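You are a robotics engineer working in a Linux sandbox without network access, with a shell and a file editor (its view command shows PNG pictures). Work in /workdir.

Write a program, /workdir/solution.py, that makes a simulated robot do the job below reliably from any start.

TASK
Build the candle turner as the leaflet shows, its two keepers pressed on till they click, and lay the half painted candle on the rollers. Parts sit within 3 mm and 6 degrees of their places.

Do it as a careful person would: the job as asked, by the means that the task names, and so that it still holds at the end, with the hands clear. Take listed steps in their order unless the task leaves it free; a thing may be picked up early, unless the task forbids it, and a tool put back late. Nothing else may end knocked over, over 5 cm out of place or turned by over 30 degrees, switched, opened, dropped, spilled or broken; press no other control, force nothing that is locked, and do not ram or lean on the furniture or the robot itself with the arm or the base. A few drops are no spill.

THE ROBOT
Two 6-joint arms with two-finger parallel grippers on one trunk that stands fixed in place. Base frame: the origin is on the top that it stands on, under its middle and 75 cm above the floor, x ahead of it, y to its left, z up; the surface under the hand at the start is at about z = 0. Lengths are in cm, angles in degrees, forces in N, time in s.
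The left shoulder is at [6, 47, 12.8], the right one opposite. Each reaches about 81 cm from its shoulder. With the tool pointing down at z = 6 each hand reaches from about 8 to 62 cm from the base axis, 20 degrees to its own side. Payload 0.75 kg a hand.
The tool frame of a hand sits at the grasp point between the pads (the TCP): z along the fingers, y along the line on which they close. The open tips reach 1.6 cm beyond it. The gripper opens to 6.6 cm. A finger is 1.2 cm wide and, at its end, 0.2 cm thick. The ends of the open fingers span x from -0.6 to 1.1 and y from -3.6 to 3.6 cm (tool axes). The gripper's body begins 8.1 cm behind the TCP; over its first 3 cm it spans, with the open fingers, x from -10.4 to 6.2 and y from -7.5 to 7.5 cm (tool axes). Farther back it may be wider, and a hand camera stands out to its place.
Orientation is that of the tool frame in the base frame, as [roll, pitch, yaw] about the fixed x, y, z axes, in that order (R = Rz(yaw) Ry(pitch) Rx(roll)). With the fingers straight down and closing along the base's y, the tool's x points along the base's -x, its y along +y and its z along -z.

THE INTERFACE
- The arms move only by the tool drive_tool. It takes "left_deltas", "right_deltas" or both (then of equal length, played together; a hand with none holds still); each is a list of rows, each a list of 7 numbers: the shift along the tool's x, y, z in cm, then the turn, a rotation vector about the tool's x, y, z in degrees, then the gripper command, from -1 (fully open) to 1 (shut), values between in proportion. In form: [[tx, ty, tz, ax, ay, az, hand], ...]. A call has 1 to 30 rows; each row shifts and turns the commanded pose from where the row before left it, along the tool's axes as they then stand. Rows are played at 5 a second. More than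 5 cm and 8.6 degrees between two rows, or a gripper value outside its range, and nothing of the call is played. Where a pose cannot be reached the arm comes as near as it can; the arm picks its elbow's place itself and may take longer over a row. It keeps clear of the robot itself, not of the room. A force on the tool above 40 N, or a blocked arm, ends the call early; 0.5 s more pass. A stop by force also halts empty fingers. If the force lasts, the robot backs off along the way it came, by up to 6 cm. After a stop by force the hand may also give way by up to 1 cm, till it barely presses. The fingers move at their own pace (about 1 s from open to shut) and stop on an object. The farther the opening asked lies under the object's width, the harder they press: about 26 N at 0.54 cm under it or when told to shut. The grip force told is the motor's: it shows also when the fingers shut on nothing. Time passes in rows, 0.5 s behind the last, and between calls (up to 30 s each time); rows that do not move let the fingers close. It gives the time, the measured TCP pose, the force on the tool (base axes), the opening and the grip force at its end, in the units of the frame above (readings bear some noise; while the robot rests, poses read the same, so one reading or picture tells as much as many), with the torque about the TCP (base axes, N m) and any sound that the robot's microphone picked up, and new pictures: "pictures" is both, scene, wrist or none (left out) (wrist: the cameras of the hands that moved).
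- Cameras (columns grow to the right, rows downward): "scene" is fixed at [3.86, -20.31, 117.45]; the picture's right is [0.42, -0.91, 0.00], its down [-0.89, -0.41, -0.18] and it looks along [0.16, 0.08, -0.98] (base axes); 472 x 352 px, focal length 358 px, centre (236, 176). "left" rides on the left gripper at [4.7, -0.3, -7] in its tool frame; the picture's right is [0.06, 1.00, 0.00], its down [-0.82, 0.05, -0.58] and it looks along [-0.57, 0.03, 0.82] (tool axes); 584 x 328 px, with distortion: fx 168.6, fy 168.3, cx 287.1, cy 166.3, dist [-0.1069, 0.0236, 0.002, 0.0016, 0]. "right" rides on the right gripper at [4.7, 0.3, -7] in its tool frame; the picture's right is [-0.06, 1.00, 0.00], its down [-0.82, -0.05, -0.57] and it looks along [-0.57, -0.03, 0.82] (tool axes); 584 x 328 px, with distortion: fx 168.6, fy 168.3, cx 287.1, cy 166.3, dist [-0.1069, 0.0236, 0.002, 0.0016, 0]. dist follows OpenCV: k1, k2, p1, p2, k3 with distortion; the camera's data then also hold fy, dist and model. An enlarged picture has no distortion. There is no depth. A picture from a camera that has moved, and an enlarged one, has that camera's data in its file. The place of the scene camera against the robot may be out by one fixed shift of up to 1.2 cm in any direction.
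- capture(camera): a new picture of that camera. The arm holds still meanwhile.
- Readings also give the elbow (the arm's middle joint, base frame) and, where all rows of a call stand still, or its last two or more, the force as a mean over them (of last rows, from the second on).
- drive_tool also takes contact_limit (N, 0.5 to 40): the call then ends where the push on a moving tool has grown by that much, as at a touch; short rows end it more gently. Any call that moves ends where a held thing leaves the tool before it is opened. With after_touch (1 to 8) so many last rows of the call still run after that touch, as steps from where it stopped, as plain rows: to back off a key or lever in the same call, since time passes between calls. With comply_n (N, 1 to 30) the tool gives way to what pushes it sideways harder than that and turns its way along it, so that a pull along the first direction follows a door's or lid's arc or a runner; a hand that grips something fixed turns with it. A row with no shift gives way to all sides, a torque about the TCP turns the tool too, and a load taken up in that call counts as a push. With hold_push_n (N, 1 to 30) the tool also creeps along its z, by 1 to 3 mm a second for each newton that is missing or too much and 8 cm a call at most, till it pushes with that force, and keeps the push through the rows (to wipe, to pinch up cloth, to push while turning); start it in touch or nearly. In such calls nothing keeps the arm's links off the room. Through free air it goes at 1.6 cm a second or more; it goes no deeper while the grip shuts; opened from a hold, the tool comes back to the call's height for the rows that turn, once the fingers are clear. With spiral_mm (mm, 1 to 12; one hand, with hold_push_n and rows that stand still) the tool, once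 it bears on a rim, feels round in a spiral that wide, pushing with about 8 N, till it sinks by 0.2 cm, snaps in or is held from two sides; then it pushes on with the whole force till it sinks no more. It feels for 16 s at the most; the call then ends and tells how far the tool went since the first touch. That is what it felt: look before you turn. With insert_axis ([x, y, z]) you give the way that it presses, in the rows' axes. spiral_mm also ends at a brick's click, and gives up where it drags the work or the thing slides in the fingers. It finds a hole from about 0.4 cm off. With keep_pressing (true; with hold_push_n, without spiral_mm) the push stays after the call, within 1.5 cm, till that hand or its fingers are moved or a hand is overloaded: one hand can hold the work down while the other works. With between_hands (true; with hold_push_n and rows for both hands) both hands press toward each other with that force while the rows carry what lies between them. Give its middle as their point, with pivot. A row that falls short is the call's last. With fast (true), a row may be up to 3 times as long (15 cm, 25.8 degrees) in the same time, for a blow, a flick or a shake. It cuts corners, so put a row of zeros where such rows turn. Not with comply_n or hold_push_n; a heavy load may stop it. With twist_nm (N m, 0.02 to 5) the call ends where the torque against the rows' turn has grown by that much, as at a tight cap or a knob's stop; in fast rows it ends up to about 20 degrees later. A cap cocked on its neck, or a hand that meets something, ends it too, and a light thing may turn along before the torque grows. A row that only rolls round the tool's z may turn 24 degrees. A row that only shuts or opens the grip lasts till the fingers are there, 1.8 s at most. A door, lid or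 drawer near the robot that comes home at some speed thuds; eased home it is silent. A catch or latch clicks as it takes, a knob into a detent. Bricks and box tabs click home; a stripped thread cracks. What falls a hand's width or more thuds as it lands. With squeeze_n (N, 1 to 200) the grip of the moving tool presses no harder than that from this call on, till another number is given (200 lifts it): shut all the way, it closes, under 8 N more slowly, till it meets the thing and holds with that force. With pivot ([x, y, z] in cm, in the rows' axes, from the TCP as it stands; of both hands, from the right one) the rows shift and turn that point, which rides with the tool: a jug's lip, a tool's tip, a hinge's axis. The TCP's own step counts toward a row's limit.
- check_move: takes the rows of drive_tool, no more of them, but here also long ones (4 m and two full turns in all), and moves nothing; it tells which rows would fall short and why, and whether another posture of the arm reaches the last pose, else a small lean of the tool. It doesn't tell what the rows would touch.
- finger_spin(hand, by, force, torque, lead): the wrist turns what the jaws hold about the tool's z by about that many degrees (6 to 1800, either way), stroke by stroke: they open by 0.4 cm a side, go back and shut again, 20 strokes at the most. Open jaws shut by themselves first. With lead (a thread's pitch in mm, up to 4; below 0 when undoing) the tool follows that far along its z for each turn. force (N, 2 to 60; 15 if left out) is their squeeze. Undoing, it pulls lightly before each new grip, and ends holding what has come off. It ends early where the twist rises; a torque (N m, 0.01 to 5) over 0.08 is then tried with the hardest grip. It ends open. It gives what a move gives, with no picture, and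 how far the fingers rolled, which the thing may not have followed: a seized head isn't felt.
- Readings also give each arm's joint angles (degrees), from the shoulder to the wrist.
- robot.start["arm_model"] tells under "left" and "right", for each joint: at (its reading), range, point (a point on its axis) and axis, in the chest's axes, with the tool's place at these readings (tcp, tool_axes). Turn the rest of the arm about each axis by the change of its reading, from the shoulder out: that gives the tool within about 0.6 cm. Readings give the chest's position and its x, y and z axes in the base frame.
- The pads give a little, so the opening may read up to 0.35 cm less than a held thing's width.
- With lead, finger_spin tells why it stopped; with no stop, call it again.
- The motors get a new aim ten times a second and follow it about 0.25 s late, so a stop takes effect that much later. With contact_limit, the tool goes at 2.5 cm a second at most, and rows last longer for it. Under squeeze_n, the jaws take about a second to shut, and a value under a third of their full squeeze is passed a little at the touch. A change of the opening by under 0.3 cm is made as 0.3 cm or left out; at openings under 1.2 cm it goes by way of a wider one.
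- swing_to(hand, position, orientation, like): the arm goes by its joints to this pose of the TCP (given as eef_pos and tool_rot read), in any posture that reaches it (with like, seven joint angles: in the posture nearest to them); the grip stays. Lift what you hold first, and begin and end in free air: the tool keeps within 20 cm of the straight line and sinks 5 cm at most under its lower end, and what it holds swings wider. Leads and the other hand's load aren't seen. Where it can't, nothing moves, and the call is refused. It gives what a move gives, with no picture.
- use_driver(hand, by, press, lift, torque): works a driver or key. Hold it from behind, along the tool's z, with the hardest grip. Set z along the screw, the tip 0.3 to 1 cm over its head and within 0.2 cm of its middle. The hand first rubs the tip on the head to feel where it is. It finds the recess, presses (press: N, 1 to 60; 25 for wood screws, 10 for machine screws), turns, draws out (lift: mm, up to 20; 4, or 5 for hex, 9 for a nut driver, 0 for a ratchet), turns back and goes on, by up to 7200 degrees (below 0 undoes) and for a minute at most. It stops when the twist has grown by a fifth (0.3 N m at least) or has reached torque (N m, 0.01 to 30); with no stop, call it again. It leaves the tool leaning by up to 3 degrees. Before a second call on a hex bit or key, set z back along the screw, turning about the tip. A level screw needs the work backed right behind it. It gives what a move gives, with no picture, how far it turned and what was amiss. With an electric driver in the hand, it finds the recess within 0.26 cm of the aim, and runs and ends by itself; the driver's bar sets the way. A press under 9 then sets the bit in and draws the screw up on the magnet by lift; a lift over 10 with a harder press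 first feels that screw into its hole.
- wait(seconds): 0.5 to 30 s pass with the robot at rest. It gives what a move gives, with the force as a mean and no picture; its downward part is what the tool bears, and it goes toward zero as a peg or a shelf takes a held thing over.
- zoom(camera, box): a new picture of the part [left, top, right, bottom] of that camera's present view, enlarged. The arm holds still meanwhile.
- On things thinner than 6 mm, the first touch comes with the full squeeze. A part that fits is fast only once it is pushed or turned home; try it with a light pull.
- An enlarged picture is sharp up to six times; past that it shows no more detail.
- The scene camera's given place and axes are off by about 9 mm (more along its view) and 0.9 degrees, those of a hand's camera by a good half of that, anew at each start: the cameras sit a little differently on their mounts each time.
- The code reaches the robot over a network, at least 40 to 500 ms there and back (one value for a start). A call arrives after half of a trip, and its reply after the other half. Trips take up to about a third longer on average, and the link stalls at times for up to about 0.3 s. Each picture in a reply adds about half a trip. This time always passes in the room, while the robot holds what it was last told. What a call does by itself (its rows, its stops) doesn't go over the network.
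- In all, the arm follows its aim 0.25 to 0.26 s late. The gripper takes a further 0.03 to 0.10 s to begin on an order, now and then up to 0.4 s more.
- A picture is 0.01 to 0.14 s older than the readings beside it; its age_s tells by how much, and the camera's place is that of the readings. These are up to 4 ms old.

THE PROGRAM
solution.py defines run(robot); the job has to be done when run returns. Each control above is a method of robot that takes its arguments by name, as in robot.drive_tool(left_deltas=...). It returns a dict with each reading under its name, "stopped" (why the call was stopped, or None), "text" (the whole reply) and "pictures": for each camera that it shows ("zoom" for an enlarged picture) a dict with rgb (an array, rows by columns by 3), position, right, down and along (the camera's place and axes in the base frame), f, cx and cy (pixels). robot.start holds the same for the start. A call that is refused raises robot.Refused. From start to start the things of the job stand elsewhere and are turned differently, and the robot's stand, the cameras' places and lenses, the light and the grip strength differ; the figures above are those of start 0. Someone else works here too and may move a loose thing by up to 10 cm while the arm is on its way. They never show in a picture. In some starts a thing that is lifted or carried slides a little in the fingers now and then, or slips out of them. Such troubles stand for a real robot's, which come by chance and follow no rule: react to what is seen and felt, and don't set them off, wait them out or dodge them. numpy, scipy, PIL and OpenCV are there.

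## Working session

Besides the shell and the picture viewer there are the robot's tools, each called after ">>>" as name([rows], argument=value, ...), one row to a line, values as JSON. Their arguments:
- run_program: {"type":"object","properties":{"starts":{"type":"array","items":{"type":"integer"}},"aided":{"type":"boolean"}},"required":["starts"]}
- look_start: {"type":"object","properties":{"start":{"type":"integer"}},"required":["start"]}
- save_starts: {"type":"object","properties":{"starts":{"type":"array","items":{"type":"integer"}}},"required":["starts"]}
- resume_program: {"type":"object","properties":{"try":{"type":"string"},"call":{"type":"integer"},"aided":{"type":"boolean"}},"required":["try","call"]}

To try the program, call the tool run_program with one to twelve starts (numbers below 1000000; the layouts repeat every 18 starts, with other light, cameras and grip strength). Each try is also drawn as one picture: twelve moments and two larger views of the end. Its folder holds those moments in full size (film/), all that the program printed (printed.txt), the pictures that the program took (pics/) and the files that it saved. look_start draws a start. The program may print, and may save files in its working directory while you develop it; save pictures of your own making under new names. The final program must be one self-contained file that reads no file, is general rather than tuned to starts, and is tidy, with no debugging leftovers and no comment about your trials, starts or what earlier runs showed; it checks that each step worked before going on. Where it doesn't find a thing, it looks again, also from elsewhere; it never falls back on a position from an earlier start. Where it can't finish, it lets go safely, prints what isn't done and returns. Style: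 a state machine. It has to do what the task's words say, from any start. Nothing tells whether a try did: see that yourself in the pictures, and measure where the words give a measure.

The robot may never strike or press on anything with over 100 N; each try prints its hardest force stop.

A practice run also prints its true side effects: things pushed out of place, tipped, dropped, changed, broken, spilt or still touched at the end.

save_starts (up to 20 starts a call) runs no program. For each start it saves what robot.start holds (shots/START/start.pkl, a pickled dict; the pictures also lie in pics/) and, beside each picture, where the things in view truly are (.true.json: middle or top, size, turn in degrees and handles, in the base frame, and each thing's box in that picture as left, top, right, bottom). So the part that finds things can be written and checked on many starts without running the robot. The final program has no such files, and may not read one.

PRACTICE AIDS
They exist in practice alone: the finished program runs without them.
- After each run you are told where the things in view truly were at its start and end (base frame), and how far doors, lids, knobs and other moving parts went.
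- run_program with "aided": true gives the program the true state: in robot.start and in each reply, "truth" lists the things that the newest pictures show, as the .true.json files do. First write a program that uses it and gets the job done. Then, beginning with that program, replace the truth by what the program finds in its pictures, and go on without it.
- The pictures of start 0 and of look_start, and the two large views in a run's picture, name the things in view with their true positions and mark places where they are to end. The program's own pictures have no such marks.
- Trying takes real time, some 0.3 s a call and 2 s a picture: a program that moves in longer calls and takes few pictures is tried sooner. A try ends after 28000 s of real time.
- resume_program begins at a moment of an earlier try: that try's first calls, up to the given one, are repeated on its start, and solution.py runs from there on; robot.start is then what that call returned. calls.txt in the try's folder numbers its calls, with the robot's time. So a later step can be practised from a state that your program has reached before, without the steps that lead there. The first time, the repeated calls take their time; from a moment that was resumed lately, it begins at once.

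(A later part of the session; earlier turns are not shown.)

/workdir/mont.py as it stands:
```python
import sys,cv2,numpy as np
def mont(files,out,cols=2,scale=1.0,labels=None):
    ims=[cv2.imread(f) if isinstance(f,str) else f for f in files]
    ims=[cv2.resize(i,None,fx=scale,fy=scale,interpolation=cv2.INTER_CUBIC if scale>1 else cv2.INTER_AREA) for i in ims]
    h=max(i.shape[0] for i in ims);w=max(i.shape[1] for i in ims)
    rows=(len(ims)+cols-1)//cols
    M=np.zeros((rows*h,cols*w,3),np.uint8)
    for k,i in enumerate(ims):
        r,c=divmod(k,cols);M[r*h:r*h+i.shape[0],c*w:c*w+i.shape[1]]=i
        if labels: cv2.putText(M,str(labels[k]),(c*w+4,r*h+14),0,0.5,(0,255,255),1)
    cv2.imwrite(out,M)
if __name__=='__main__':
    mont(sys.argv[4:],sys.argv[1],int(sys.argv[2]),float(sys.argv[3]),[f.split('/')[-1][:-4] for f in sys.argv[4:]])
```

View /workdir/tmp/a.png

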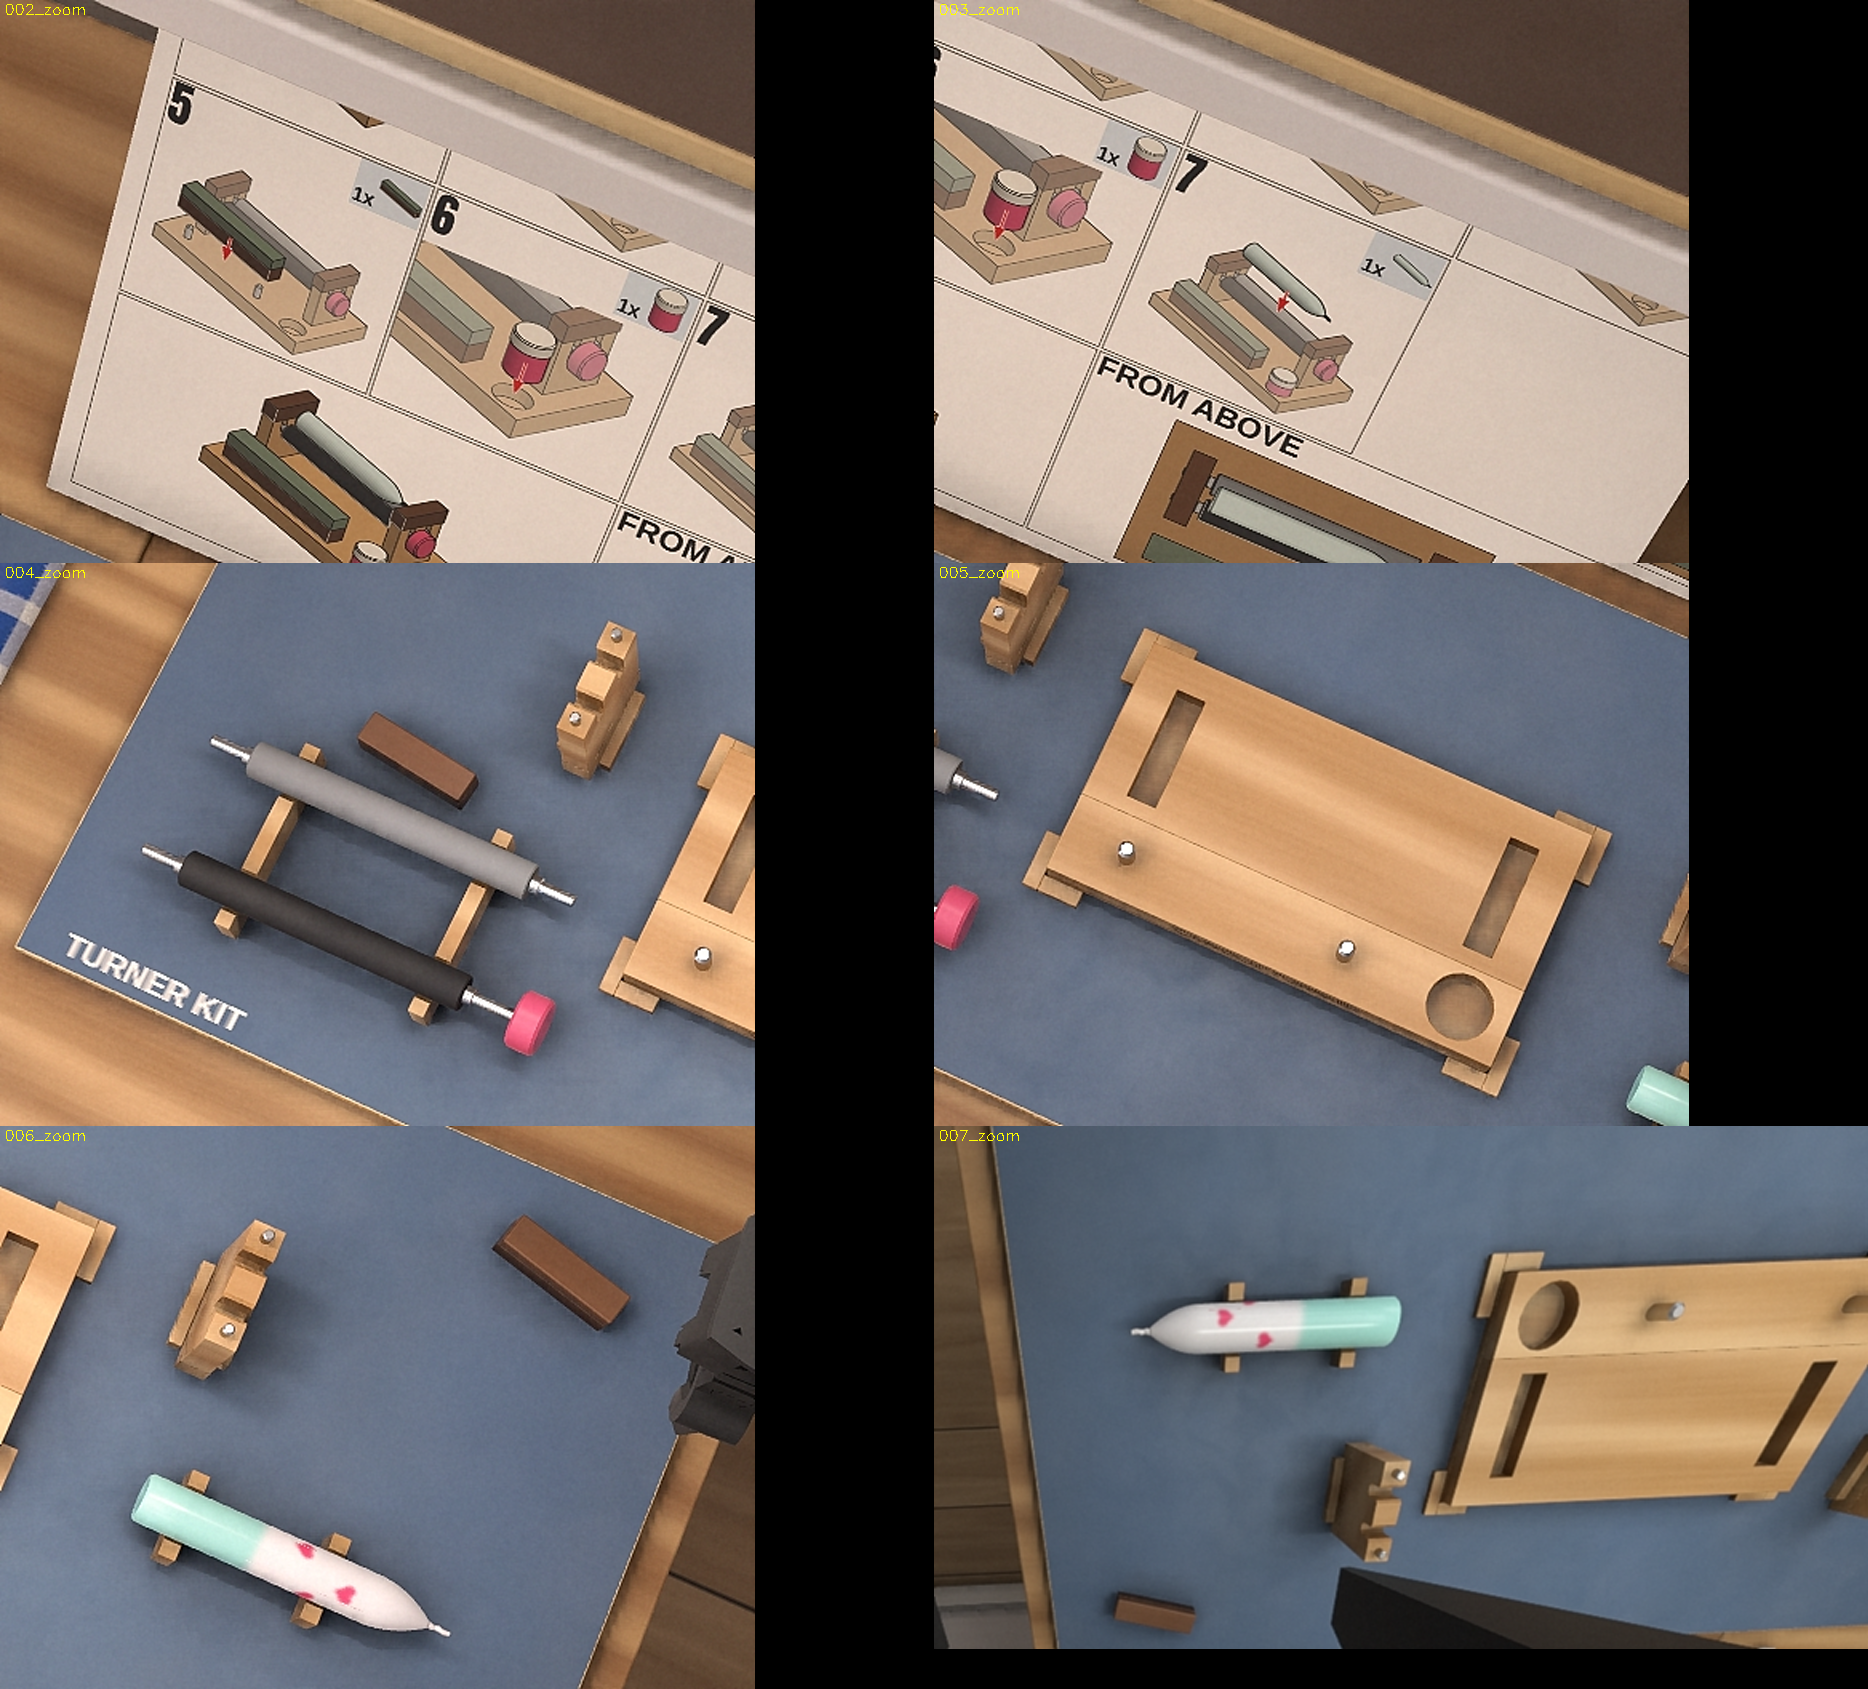

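View /workdir/runs/002_start0/film.png

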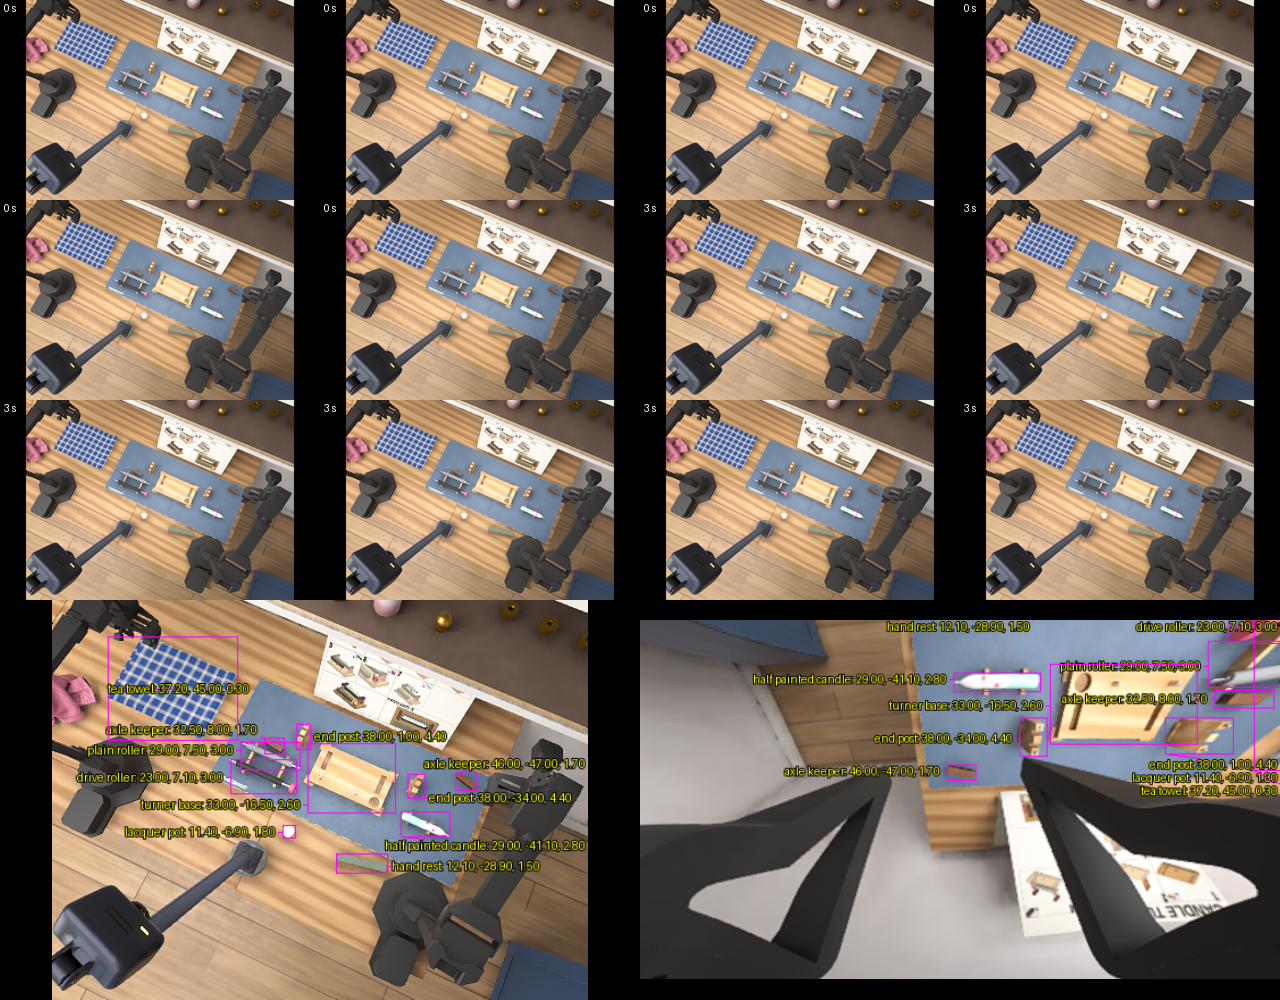

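```bash
cd /workdir; python3 - <<'E'
import pickle,cv2,numpy as np,json
from mont import mont
ims=[]
for s in range(18):
    d=pickle.load(open(f'shots/{s}/start.pkl','rb'))
    ims.append(d['pictures']['scene']['rgb'][:,:,::-1].copy())
    p=d['pictures']['scene']
    print(s,p['position'],p['along'],p['f'],d['left_eef_pos'],d['right_eef_pos'],d['chest position'])
    T=json.load(open(f'shots/{s}/pics/000_scene.true.json'))['things']
    for t in sorted(T,key=lambda t:t['name']):
        if 'size' in t: print('    ',t['name'],t['centre'],t['size'],t['yaw'],t['tilt'],t['foot_top_z'])
mont(ims[:9],'tmp/a.png',3,1.3,list(range(9)))
mont(ims[9:],'tmp/b.png',3,1.3,list(range(9,18)))
E
```

```text
0 [  3.86 -20.31 117.45] [ 0.1637  0.0761 -0.9836] 358.4 [39.54, 46.98, 20.36] [33.07, -49.32, 31.39] [-0.0, -0.0, 12.79]
     axle keeper [32.5, 8.0, 1.7] [1.6, 5.8, 1.6] -8.0 0 [0.9, 2.5]
     axle keeper [46.0, -47.0, 1.7] [1.6, 5.8, 1.6] -15.0 0 [0.9, 2.5]
     drive roller [23.0, 7.1, 3.0] [2.8, 2.8, 20.6] 2.0 90 [1.6, 4.4]
     end post [38.0, 1.0, 4.4] [1.4, 5.6, 6.9] -90.0 0 [0.9, 7.8]
     end post [38.0, -34.0, 4.4] [1.4, 5.6, 6.9] -90.0 0 [0.9, 7.8]
     half painted candle [29.0, -41.1, 2.8] [2.2, 2.2, 14.2] 0.0 90 [1.6, 4.0]
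     hand rest [12.1, -28.9, 1.5] [14.0, 2.2, 3.0] -79.0 0 [0.0, 3.0]
     lacquer pot [11.4, -6.9, 1.8] [3.2, 3.2, 3.6] -60.0 0 [0.0, 3.6]
     plain roller [29.0, 7.5, 3.0] [1.8, 1.8, 18.8] -180.0 90 [2.1, 4.0]
     turner base [33.0, -16.5, 2.6] [22.4, 12.0, 3.4] -90.0 0 [0.9, 4.3]
1 [  9.58  10.49 101.36] [ 0.1688 -0.2454 -0.9546] 427.4 [28.73, 1.66, 22.13] [37.43, -36.17, 25.48] [-0.0, 0.01, 12.82]
     axle keeper [45.5, 16.5, 1.7] [1.6, 5.8, 1.6] 151.0 0 [0.9, 2.5]
     axle keeper [48.8, -40.7, 1.7] [1.6, 5.8, 1.6] 102.0 0 [0.9, 2.5]
     drive roller [28.0, 12.1, 3.0] [2.8, 2.8, 20.6] 2.0 90 [1.6, 4.4]
     end post [43.0, 6.0, 4.4] [1.4, 5.6, 6.9] -90.0 0 [0.9, 7.8]
     end post [43.0, -29.0, 4.4] [1.4, 5.6, 6.9] -90.0 0 [0.9, 7.8]
     half painted candle [34.0, -36.1, 2.8] [2.2, 2.2, 14.2] 0.0 90 [1.6, 4.0]
     hand rest [23.7, -17.4, 2.4] [14.0, 2.2, 3.0] 14.0 0 [0.9, 3.9]
     lacquer pot [17.6, -26.5, 1.5] [3.2, 3.2, 3.6] -89.0 88 [-0.7, 3.8]
     plain roller [34.0, 12.5, 3.0] [1.8, 1.8, 18.8] -180.0 90 [2.1, 4.0]
     turner base [38.0, -11.5, 2.6] [22.4, 12.0, 3.4] -90.0 0 [0.9, 4.3]
     turner kit board [38.5, -11.5, 1.5] [76.0, 34.0, 2.9] -90.0 0 [0.0, 2.9]
     turner leaflet [67.0, -11.5, 13.3] [42.0, 19.3, 26.5] -90.0 0 [0.0, 26.5]
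2 [  3.57   2.29 101.43] [ 0.2971 -0.1139 -0.948 ] 424.1 [34.92, 4.64, 22.16] [33.15, -25.45, 28.33] [-0.0, 0.02, 12.79]
     axle keeper [45.9, 19.6, 1.7] [1.6, 5.8, 1.6] 121.0 0 [0.9, 2.5]
     axle keeper [41.4, -41.4, 1.7] [1.6, 5.8, 1.6] 93.0 0 [0.9, 2.5]
     drive roller [28.0, 12.1, 3.0] [2.8, 2.8, 20.6] 2.0 90 [1.6, 4.4]
     end post [43.0, 6.0, 4.4] [1.4, 5.6, 6.9] -90.0 0 [0.9, 7.8]
     end post [43.0, -29.0, 4.4] [1.4, 5.6, 6.9] -90.0 0 [0.9, 7.8]
     half painted candle [34.0, -36.1, 2.8] [2.2, 2.2, 14.2] 0.0 90 [1.6, 4.0]
     hand rest [11.3, -2.5, 1.5] [14.0, 2.2, 3.0] 123.0 0 [0.0, 3.0]
     lacquer pot [26.0, -2.9, 2.7] [3.2, 3.2, 3.6] -64.0 0 [0.9, 4.5]
     plain roller [34.0, 12.5, 3.0] [1.8, 1.8, 18.8] -180.0 90 [2.1, 4.0]
     turner base [38.0, -11.5, 2.6] [22.4, 12.0, 3.4] -90.0 0 [0.9, 4.3]
     turner kit board [38.5, -11.5, 1.5] [76.0, 34.0, 2.9] -90.0 0 [0.0, 2.9]
     turner leaflet [67.0, -11.5, 13.3] [42.0, 19.3, 26.5] -90.0 0 [0.0, 26.5]
3 [ -1.91  18.48 136.42] [ 0.1994 -0.2578 -0.9454] 483.6 [28.82, -0.54, 21.95] [31.2, -36.02, 24.49] [0.02, -0.0, 12.81]
     axle keeper [39.5, 14.9, 1.7] [1.6, 5.8, 1.6] 95.0 0 [0.9, 2.5]
     axle keeper [48.3, -40.9, 1.7] [1.6, 5.8, 1.6] 49.0 0 [0.9, 2.5]
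     drive roller [27.9, 12.1, 3.0] [2.8, 2.8, 20.6] 0.0 90 [1.5, 4.5]
     end post [43.0, 6.0, 4.4] [1.4, 5.6, 6.9] -90.0 0 [0.9, 7.8]
     end post [43.0, -29.0, 4.4] [1.4, 5.6, 6.9] -90.0 0 [0.9, 7.8]
     half painted candle [34.0, -36.1, 2.8] [2.2, 2.2, 14.2] 0.0 90 [1.6, 4.0]
     hand rest [19.6, -12.2, 2.2] [14.0, 2.2, 3.0] 49.0 7 [0.0, 4.4]
     lacquer pot [15.8, -29.0, 1.8] [3.2, 3.2, 3.6] 124.0 0 [0.0, 3.6]
     plain roller [34.0, 12.5, 3.0] [1.8, 1.8, 18.8] -180.0 90 [2.1, 4.0]
     turner base [38.0, -11.5, 2.6] [22.4, 12.0, 3.4] -90.0 0 [0.9, 4.3]
     turner kit board [38.5, -11.5, 1.5] [76.0, 34.0, 2.9] -90.0 0 [0.0, 2.9]
     turner leaflet [67.0, -11.5, 13.3] [42.0, 19.3, 26.5] -90.0 0 [0.0, 26.5]
4 [ 12.39 -32.92 100.84] [ 0.1968  0.2273 -0.9537] 483.6 [34.78, 5.81, 22.16] [33.78, -24.56, 25.54] [0.0, -0.01, 12.82]
     axle keeper [41.2, 10.7, 1.7] [1.6, 5.8, 1.6] 139.0 0 [0.9, 2.5]
     axle keeper [52.5, -40.6, 1.7] [1.6, 5.8, 1.6] 160.0 0 [0.9, 2.5]
     drive roller [28.0, 7.1, 3.0] [2.8, 2.8, 20.6] 2.0 90 [1.6, 4.4]
     end post [43.0, 1.0, 4.4] [1.4, 5.6, 6.9] -90.0 0 [0.9, 7.8]
     end post [43.0, -34.0, 4.4] [1.4, 5.6, 6.9] -90.0 0 [0.9, 7.8]
     half painted candle [34.0, -41.1, 2.8] [2.2, 2.2, 14.2] 0.0 90 [1.6, 4.0]
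     hand rest [24.0, -19.7, 2.4] [14.0, 2.2, 3.0] -135.0 0 [0.9, 3.9]
     lacquer pot [23.3, -4.3, 2.7] [3.2, 3.2, 3.6] -70.0 0 [0.9, 4.5]
     plain roller [34.0, 7.5, 3.0] [1.8, 1.8, 18.8] -180.0 90 [2.1, 4.0]
     turner base [38.0, -16.5, 2.6] [22.4, 12.0, 3.4] -90.0 0 [0.9, 4.3]
     turner kit board [38.5, -16.5, 1.5] [76.0, 34.0, 2.9] -90.0 0 [0.0, 2.9]
     turner leaflet [67.0, -16.5, 13.3] [42.0, 19.3, 26.5] -90.0 0 [0.0, 26.5]
5 [ 11.33 -33.56  99.25] [ 0.1518  0.2879 -0.9456] 429.8 [28.51, 4.64, 26.6] [34.88, -22.93, 22.38] [-0.01, -0.0, 12.81]
     axle keeper [50.1, 15.3, 1.7] [1.6, 5.8, 1.6] -12.0 0 [0.9, 2.5]
     axle keeper [39.1, -35.1, 1.7] [1.6, 5.8, 1.6] -34.0 0 [0.9, 2.5]
     drive roller [28.0, 12.1, 3.0] [2.8, 2.8, 20.6] 2.0 90 [1.6, 4.4]
     end post [43.0, 6.0, 4.4] [1.4, 5.6, 6.9] -90.0 0 [0.9, 7.8]
     end post [43.0, -29.0, 4.4] [1.4, 5.6, 6.9] -90.0 0 [0.9, 7.8]
     half painted candle [33.9, -36.1, 2.8] [2.2, 2.2, 14.2] 0.0 90 [1.6, 4.0]
     hand rest [14.9, -0.1, 1.5] [14.0, 2.2, 3.0] 99.0 0 [0.0, 3.0]
     lacquer pot [17.9, -13.7, 1.8] [3.2, 3.2, 3.6] -153.0 0 [0.0, 3.6]
     plain roller [34.1, 12.5, 3.0] [1.8, 1.8, 18.8] 180.0 90 [2.1, 4.0]
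     turner base [38.0, -11.5, 2.6] [22.4, 12.0, 3.4] -90.0 0 [0.9, 4.3]
     turner kit board [38.5, -11.5, 1.5] [76.0, 34.0, 2.9] -90.0 0 [0.0, 2.9]
     turner leaflet [66.9, -11.3, 13.3] [42.0, 19.3, 26.5] -90.0 0 [0.0, 26.5]
6 [  0.94   4.24 114.24] [ 0.2317 -0.0257 -0.9724] 362.5 [39.54, 46.99, 20.36] [36.4, -47.87, 31.78] [0.0, 0.0, 12.8]
     axle keeper [32.7, 14.1, 1.7] [1.6, 5.8, 1.6] -178.0 0 [0.9, 2.5]
     axle keeper [40.2, -44.1, 1.7] [1.6, 5.8, 1.6] 125.0 0 [0.9, 2.5]
     drive roller [22.9, 7.1, 3.0] [2.8, 2.8, 20.6] 0.0 90 [1.5, 4.5]
     end post [38.0, 1.0, 4.4] [1.4, 5.6, 6.9] -90.0 0 [0.9, 7.8]
     end post [38.0, -34.0, 4.4] [1.4, 5.6, 6.9] -90.0 0 [0.9, 7.8]
     half painted candle [29.0, -41.1, 2.8] [2.2, 2.2, 14.2] 0.0 90 [1.6, 4.0]
     hand rest [11.4, -12.8, 2.0] [14.0, 2.2, 3.0] -137.0 5 [0.0, 4.0]
     lacquer pot [13.0, -34.7, 1.5] [3.2, 3.2, 3.6] 104.0 88 [-0.4, 3.5]
     plain roller [29.0, 7.5, 3.0] [1.8, 1.8, 18.8] -180.0 90 [2.1, 4.0]
     turner base [33.0, -16.5, 2.6] [22.4, 12.0, 3.4] -90.0 0 [0.9, 4.3]
     turner kit board [33.5, -16.5, 1.5] [76.0, 34.0, 2.9] -90.0 0 [0.0, 2.9]
7 [ 12.88   8.03 103.41] [ 0.1315 -0.2147 -0.9678] 425.6 [28.7, 2.5, 22.15] [39.38, -35.69, 25.69] [0.01, 0.0, 12.81]
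     axle keeper [49.3, 20.3, 1.7] [1.6, 5.8, 1.6] -123.0 0 [0.9, 2.5]
     axle keeper [51.2, -34.8, 1.7] [1.6, 5.8, 1.6] -63.0 0 [0.9, 2.5]
     drive roller [28.0, 12.1, 3.0] [2.8, 2.8, 20.6] 2.0 90 [1.6, 4.4]
     end post [43.0, 6.0, 4.4] [1.4, 5.6, 6.9] -90.0 0 [0.9, 7.8]
     end post [43.0, -29.0, 4.4] [1.4, 5.6, 6.9] -90.0 0 [0.9, 7.8]
     half painted candle [33.9, -36.1, 2.8] [2.2, 2.2, 14.2] 0.0 90 [1.6, 4.0]
     hand rest [13.9, -12.9, 1.5] [14.0, 2.2, 3.0] 107.0 0 [0.0, 3.0]
     lacquer pot [22.4, -31.1, 2.7] [3.2, 3.2, 3.6] -66.0 0 [0.9, 4.5]
     plain roller [34.1, 12.5, 3.0] [1.8, 1.8, 18.8] 180.0 90 [2.1, 4.0]
     turner base [38.0, -11.5, 2.6] [22.4, 12.0, 3.4] -90.0 0 [0.9, 4.3]
     turner kit board [38.5, -11.5, 1.5] [76.0, 34.0, 2.9] -90.0 0 [0.0, 2.9]
     turner leaflet [67.0, -11.5, 13.3] [42.0, 19.3, 26.5] -90.0 0 [0.0, 26.5]
8 [ 17.05 -30.22  99.93] [ 0.1256  0.1957 -0.9726] 410.2 [35.02, 4.28, 22.15] [31.44, -27.58, 31.58] [0.01, -0.0, 12.81]
     axle keeper [52.3, 11.2, 1.7] [1.6, 5.8, 1.6] 90.0 0 [0.9, 2.5]
     axle keeper [42.5, -39.2, 1.7] [1.6, 5.8, 1.6] 14.0 0 [0.9, 2.5]
     drive roller [28.0, 12.1, 3.0] [2.8, 2.8, 20.6] 2.0 90 [1.6, 4.4]
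     end post [43.0, 6.0, 4.4] [1.4, 5.6, 6.9] -90.0 0 [0.9, 7.8]
     end post [43.0, -29.0, 4.4] [1.4, 5.6, 6.9] -90.0 0 [0.9, 7.8]
     half painted candle [34.0, -36.1, 2.8] [2.2, 2.2, 14.2] 0.0 90 [1.6, 4.0]
     hand rest [17.1, 0.0, 2.0] [14.0, 2.2, 3.0] -147.0 5 [0.0, 4.1]
     lacquer pot [17.1, -22.8, 1.8] [3.2, 3.2, 3.6] 11.0 0 [0.0, 3.6]
     plain roller [34.0, 12.5, 3.0] [1.8, 1.8, 18.8] -180.0 90 [2.1, 4.0]
     turner base [38.0, -11.5, 2.6] [22.4, 12.0, 3.4] -90.0 0 [0.9, 4.3]
     turner kit board [38.5, -11.5, 1.5] [76.0, 34.0, 2.9] -90.0 0 [0.0, 2.9]
     turner leaflet [67.1, -11.0, 13.3] [42.0, 19.3, 26.5] -90.0 0 [0.0, 26.5]
9 [ -4.47  19.11 129.5 ] [ 0.2526 -0.2647 -0.9307] 483.6 [28.85, 0.07, 22.15] [33.07, -30.12, 28.68] [0.0, 0.01, 12.81]
     axle keeper [40.0, 15.8, 1.7] [1.6, 5.8, 1.6] 50.0 0 [0.9, 2.5]
     axle keeper [41.8, -34.2, 1.7] [1.6, 5.8, 1.6] 47.0 0 [0.9, 2.5]
     drive roller [28.0, 12.1, 3.0] [2.8, 2.8, 20.6] 2.0 90 [1.6, 4.4]
     end post [43.0, 6.0, 4.4] [1.4, 5.6, 6.9] -90.0 0 [0.9, 7.8]
     end post [43.0, -29.0, 4.4] [1.4, 5.6, 6.9] -90.0 0 [0.9, 7.8]
     half painted candle [34.0, -36.1, 2.8] [2.2, 2.2, 14.2] 0.0 90 [1.6, 4.0]
     hand rest [15.0, -14.3, 1.5] [14.0, 2.2, 3.0] -106.0 0 [0.0, 3.0]
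     lacquer pot [22.1, -26.9, 2.7] [3.2, 3.2, 3.6] 142.0 0 [0.9, 4.5]
     plain roller [34.0, 12.5, 3.0] [1.8, 1.8, 18.8] -180.0 90 [2.1, 4.0]
     turner base [38.0, -11.5, 2.6] [22.4, 12.0, 3.4] -90.0 0 [0.9, 4.3]
     turner kit board [38.5, -11.5, 1.5] [76.0, 34.0, 2.9] -90.0 0 [0.0, 2.9]
     turner leaflet [67.0, -11.5, 13.3] [42.0, 19.3, 26.5] -90.0 0 [0.0, 26.5]
10 [ -5.14 -20.4   97.24] [ 0.3628  0.1232 -0.9237] 417.3 [35.1, 3.58, 22.11] [31.53, -27.45, 28.62] [0.01, -0.01, 12.81]
     axle keeper [40.5, 22.7, 1.7] [1.6, 5.8, 1.6] -96.0 0 [0.9, 2.5]
     axle keeper [40.7, -40.8, 1.7] [1.6, 5.8, 1.6] -17.0 0 [0.9, 2.5]
     drive roller [28.0, 12.1, 3.0] [2.8, 2.8, 20.6] 2.0 90 [1.6, 4.4]
     end post [43.0, 6.0, 4.4] [1.4, 5.6, 6.9] -90.0 0 [0.9, 7.8]
     end post [43.0, -29.0, 4.4] [1.4, 5.6, 6.9] -90.0 0 [0.9, 7.8]
     half painted candle [33.9, -36.1, 2.8] [2.2, 2.2, 14.2] 0.0 90 [1.6, 4.0]
     hand rest [17.5, 4.2, 2.1] [14.0, 2.2, 3.0] -20.0 5 [0.0, 4.2]
     lacquer pot [23.9, -19.7, 2.7] [3.2, 3.2, 3.6] -84.0 0 [0.9, 4.5]
     plain roller [34.1, 12.5, 3.0] [1.8, 1.8, 18.8] 180.0 90 [2.1, 4.0]
     turner base [38.0, -11.5, 2.6] [22.4, 12.0, 3.4] -90.0 0 [0.9, 4.3]
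     turner kit board [38.5, -11.5, 1.5] [76.0, 34.0, 2.9] -90.0 0 [0.0, 2.9]
     turner leaflet [67.0, -11.5, 13.3] [42.0, 19.3, 26.5] -90.0 0 [0.0, 26.5]
11 [ -0.58  -6.99 101.25] [ 0.3014 -0.0395 -0.9527] 410.3 [34.82, 5.24, 22.15] [41.73, -40.97, 25.91] [-0.01, -0.01, 12.81]
     axle keeper [39.3, 13.0, 1.7] [1.6, 5.8, 1.6] 18.0 0 [0.9, 2.5]
     axle keeper [48.8, -40.2, 1.7] [1.6, 5.8, 1.6] 28.0 0 [0.9, 2.5]
     drive roller [28.0, 12.1, 3.0] [2.8, 2.8, 20.6] 2.0 90 [1.6, 4.4]
     end post [43.0, 6.0, 4.4] [1.4, 5.6, 6.9] -90.0 0 [0.9, 7.8]
     end post [43.0, -29.0, 4.4] [1.4, 5.6, 6.9] -90.0 0 [0.9, 7.8]
     half painted candle [33.9, -36.1, 2.8] [2.2, 2.2, 14.2] 0.0 90 [1.6, 4.0]
     hand rest [21.7, -8.9, 2.4] [14.0, 2.2, 3.0] -100.0 0 [0.9, 3.9]
     lacquer pot [33.5, -26.2, 2.7] [3.2, 3.2, 3.6] 90.0 0 [0.9, 4.5]
     plain roller [34.1, 12.5, 3.0] [1.8, 1.8, 18.8] 180.0 90 [2.1, 4.0]
     turner base [38.0, -11.5, 2.6] [22.4, 12.0, 3.4] -90.0 0 [0.9, 4.3]
     turner kit board [38.5, -11.5, 1.5] [76.0, 34.0, 2.9] -90.0 0 [0.0, 2.9]
     turner leaflet [67.0, -11.5, 13.3] [42.0, 19.3, 26.5] -90.0 0 [0.0, 26.5]
12 [ -5.69  76.6  101.15] [ 0.2416 -0.6741 -0.6981] 483.6 [35.12, 3.39, 21.95] [26.93, -22.96, 31.84] [0.01, -0.01, 12.82]
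     axle keeper [49.4, 16.2, 1.7] [1.6, 5.8, 1.6] -136.0 0 [0.9, 2.5]
     axle keeper [50.3, -39.9, 1.7] [1.6, 5.8, 1.6] 159.0 0 [0.9, 2.5]
     drive roller [28.0, 12.1, 3.0] [2.8, 2.8, 20.6] 2.0 90 [1.6, 4.4]
     end post [43.0, 6.0, 4.4] [1.4, 5.6, 6.9] -90.0 0 [0.9, 7.8]
     end post [43.0, -29.0, 4.4] [1.4, 5.6, 6.9] -90.0 0 [0.9, 7.8]
     half painted candle [34.0, -36.1, 2.8] [2.2, 2.2, 14.2] 0.0 90 [1.6, 4.0]
     hand rest [17.2, -10.6, 1.5] [14.0, 2.2, 3.0] -84.0 0 [0.0, 3.0]
     lacquer pot [17.5, -36.7, 1.5] [3.2, 3.2, 3.6] -95.0 88 [-0.4, 3.5]
     plain roller [34.0, 12.5, 3.0] [1.8, 1.8, 18.8] -180.0 90 [2.1, 4.0]
     turner base [38.0, -11.5, 2.6] [22.4, 12.0, 3.4] -90.0 0 [0.9, 4.3]
     turner kit board [38.5, -11.5, 1.5] [76.0, 34.0, 2.9] -90.0 0 [0.0, 2.9]
     turner leaflet [67.0, -11.5, 13.3] [42.0, 19.3, 26.5] -90.0 0 [0.0, 26.5]
13 [ -8.21 -10.88 109.36] [ 0.3198  0.0725 -0.9447] 416.2 [39.62, 46.97, 25.5] [37.28, -32.96, 26.05] [0.01, -0.01, 12.8]
     axle keeper [44.1, 18.0, 1.7] [1.6, 5.8, 1.6] -176.0 0 [0.9, 2.5]
     axle keeper [47.5, -42.7, 1.7] [1.6, 5.8, 1.6] -103.0 0 [0.9, 2.5]
     drive roller [28.0, 7.1, 3.0] [2.8, 2.8, 20.6] 2.0 90 [1.6, 4.4]
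     end post [43.0, 1.0, 4.4] [1.4, 5.6, 6.9] -90.0 0 [0.9, 7.8]
     end post [43.0, -34.0, 4.4] [1.4, 5.6, 6.9] -90.0 0 [0.9, 7.8]
     half painted candle [34.0, -41.1, 2.8] [2.2, 2.2, 14.2] 0.0 90 [1.6, 4.0]
     hand rest [15.7, -0.6, 1.5] [14.0, 2.2, 3.0] 50.0 0 [0.0, 3.0]
     lacquer pot [30.0, -40.6, 2.7] [3.2, 3.2, 3.6] 178.0 0 [0.9, 4.5]
     plain roller [34.0, 7.5, 3.0] [1.8, 1.8, 18.8] -180.0 90 [2.1, 4.0]
     turner base [38.0, -16.5, 2.6] [22.4, 12.0, 3.4] -90.0 0 [0.9, 4.3]
     turner kit board [38.5, -16.5, 1.5] [76.0, 34.0, 2.9] -90.0 0 [0.0, 2.9]
     turner leaflet [67.0, -16.5, 13.3] [42.0, 19.3, 26.5] -90.0 0 [0.0, 26.5]
14 [-16.73 114.35 105.21] [ 0.247  -0.769  -0.5896] 483.6 [28.82, 1.36, 22.12] [29.36, -29.76, 33.79] [0.02, -0.01, 12.79]
     axle keeper [40.3, 17.2, 1.7] [1.6, 5.8, 1.6] -26.0 0 [0.9, 2.5]
     axle keeper [34.0, -44.6, 1.7] [1.6, 5.8, 1.6] 177.0 0 [0.9, 2.5]
     drive roller [23.0, 12.1, 3.0] [2.8, 2.8, 20.6] 2.0 90 [1.6, 4.4]
     end post [38.0, 6.0, 4.4] [1.4, 5.6, 6.9] -90.0 0 [0.9, 7.8]
     end post [38.0, -29.0, 4.4] [1.4, 5.6, 6.9] -90.0 0 [0.9, 7.8]
     half painted candle [28.9, -36.1, 2.8] [2.2, 2.2, 14.2] 0.0 90 [1.6, 4.0]
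     hand rest [18.3, -17.2, 2.4] [14.0, 2.2, 3.0] -8.0 0 [0.9, 3.9]
     lacquer pot [19.4, -28.2, 2.7] [3.2, 3.2, 3.6] -72.0 0 [0.9, 4.5]
     lantern kit board [52.5, -11.5, 66.2] [76.0, 34.0, 2.3] -90.0 0 [65.0, 67.3]
     plain roller [29.1, 12.5, 3.0] [1.8, 1.8, 18.8] 180.0 90 [2.1, 4.0]
     turner base [33.0, -11.5, 2.6] [22.4, 12.0, 3.4] -90.0 0 [0.9, 4.3]
     turner kit board [33.5, -11.5, 1.5] [76.0, 34.0, 2.9] -90.0 0 [0.0, 2.9]
     turner leaflet [62.0, -11.5, 13.3] [42.0, 19.3, 26.5] -90.0 0 [0.0, 26.5]
15 [  0.47 -34.06 101.42] [ 0.2574  0.2207 -0.9408] 377.1 [34.93, 4.97, 22.1] [29.24, -19.82, 27.55] [-0.01, -0.0, 12.81]
     axle keeper [42.4, 18.4, 1.7] [1.6, 5.8, 1.6] 41.0 0 [0.9, 2.5]
     axle keeper [51.0, -35.0, 1.7] [1.6, 5.8, 1.6] 130.0 0 [0.9, 2.5]
     drive roller [28.0, 12.1, 3.0] [2.8, 2.8, 20.6] 180.0 90 [1.5, 4.5]
     end post [43.0, 6.0, 4.4] [1.4, 5.6, 6.9] -90.0 0 [0.9, 7.8]
     end post [43.0, -29.0, 4.4] [1.4, 5.6, 6.9] -90.0 0 [0.9, 7.8]
     half painted candle [34.0, -36.1, 2.8] [2.2, 2.2, 14.2] 0.0 90 [1.6, 4.0]
     hand rest [19.9, -11.9, 2.2] [14.0, 2.2, 3.0] -132.0 7 [0.0, 4.4]
     lacquer pot [10.7, -19.5, 1.8] [3.2, 3.2, 3.6] 88.0 0 [0.0, 3.6]
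     plain roller [34.0, 12.5, 3.0] [1.8, 1.8, 18.8] -180.0 90 [2.1, 4.0]
     turner base [38.0, -11.5, 2.6] [22.4, 12.0, 3.4] -90.0 0 [0.9, 4.3]
     turner kit board [38.5, -11.5, 1.5] [76.0, 34.0, 2.9] -90.0 0 [0.0, 2.9]
     turner leaflet [67.0, -11.5, 13.3] [42.0, 19.3, 26.5] -90.0 0 [0.0, 26.5]
16 [  0.53  18.65 131.68] [ 0.1891 -0.2646 -0.9456] 483.6 [28.84, -0.5, 21.85] [29.88, -29.32, 34.81] [-0.0, 0.01, 12.79]
     axle keeper [40.2, 17.8, 1.7] [1.6, 5.8, 1.6] 150.0 0 [0.9, 2.5]
     axle keeper [41.6, -45.5, 1.7] [1.6, 5.8, 1.6] 1.0 0 [0.9, 2.5]
     drive roller [28.0, 12.1, 3.0] [2.8, 2.8, 20.6] 2.0 90 [1.6, 4.4]
     end post [43.0, 6.0, 4.4] [1.4, 5.6, 6.9] -90.0 0 [0.9, 7.8]
     end post [43.0, -29.0, 4.4] [1.4, 5.6, 6.9] -90.0 0 [0.9, 7.8]
     half painted candle [33.9, -36.1, 2.8] [2.2, 2.2, 14.2] 0.0 90 [1.6, 4.0]
     hand rest [21.8, -10.1, 2.4] [14.0, 2.2, 3.0] 177.0 0 [0.9, 3.9]
     lacquer pot [24.1, -41.2, 2.7] [3.2, 3.2, 3.6] 141.0 0 [0.9, 4.5]
     lantern kit board [57.5, -11.5, 66.2] [76.0, 34.0, 2.3] -90.0 0 [65.0, 67.3]
     plain roller [34.1, 12.5, 3.0] [1.8, 1.8, 18.8] 180.0 90 [2.1, 4.0]
     turner base [38.0, -11.5, 2.6] [22.4, 12.0, 3.4] -90.0 0 [0.9, 4.3]
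     turner kit board [38.5, -11.5, 1.5] [76.0, 34.0, 2.9] -90.0 0 [0.0, 2.9]
     turner leaflet [67.0, -11.5, 13.3] [42.0, 19.3, 26.5] -90.0 0 [0.0, 26.5]
17 [-15.93 -15.62  99.94] [ 0.3802  0.0067 -0.9249] 419.3 [28.84, 0.45, 22.16] [36.75, -37.03, 29.75] [0.0, 0.0, 12.8]
     axle keeper [36.4, 15.2, 1.7] [1.6, 5.8, 1.6] 169.0 0 [0.9, 2.5]
     axle keeper [47.4, -42.6, 1.7] [1.6, 5.8, 1.6] 135.0 0 [0.9, 2.5]
     drive roller [23.0, 7.1, 3.0] [2.8, 2.8, 20.6] 2.0 90 [1.6, 4.4]
     end post [38.0, 1.0, 4.4] [1.4, 5.6, 6.9] -90.0 0 [0.9, 7.8]
     end post [38.0, -34.0, 4.4] [1.4, 5.6, 6.9] -90.0 0 [0.9, 7.8]
     half painted candle [29.0, -41.1, 2.8] [2.2, 2.2, 14.2] 0.0 90 [1.6, 4.0]
     hand rest [13.2, -9.5, 2.0] [14.0, 2.2, 3.0] -59.0 7 [0.0, 4.0]
     lacquer pot [17.6, -32.1, 2.7] [3.2, 3.2, 3.6] 88.0 0 [0.9, 4.5]
     plain roller [29.0, 7.5, 3.0] [1.8, 1.8, 18.8] -180.0 90 [2.1, 4.0]
     turner base [33.0, -16.5, 2.6] [22.4, 12.0, 3.4] -90.0 0 [0.9, 4.3]
     turner kit board [33.5, -16.5, 1.5] [76.0, 34.0, 2.9] -90.0 0 [0.0, 2.9]
     turner leaflet [62.0, -16.5, 13.3] [42.0, 19.3, 26.5] -90.0 0 [0.0, 26.5]
```

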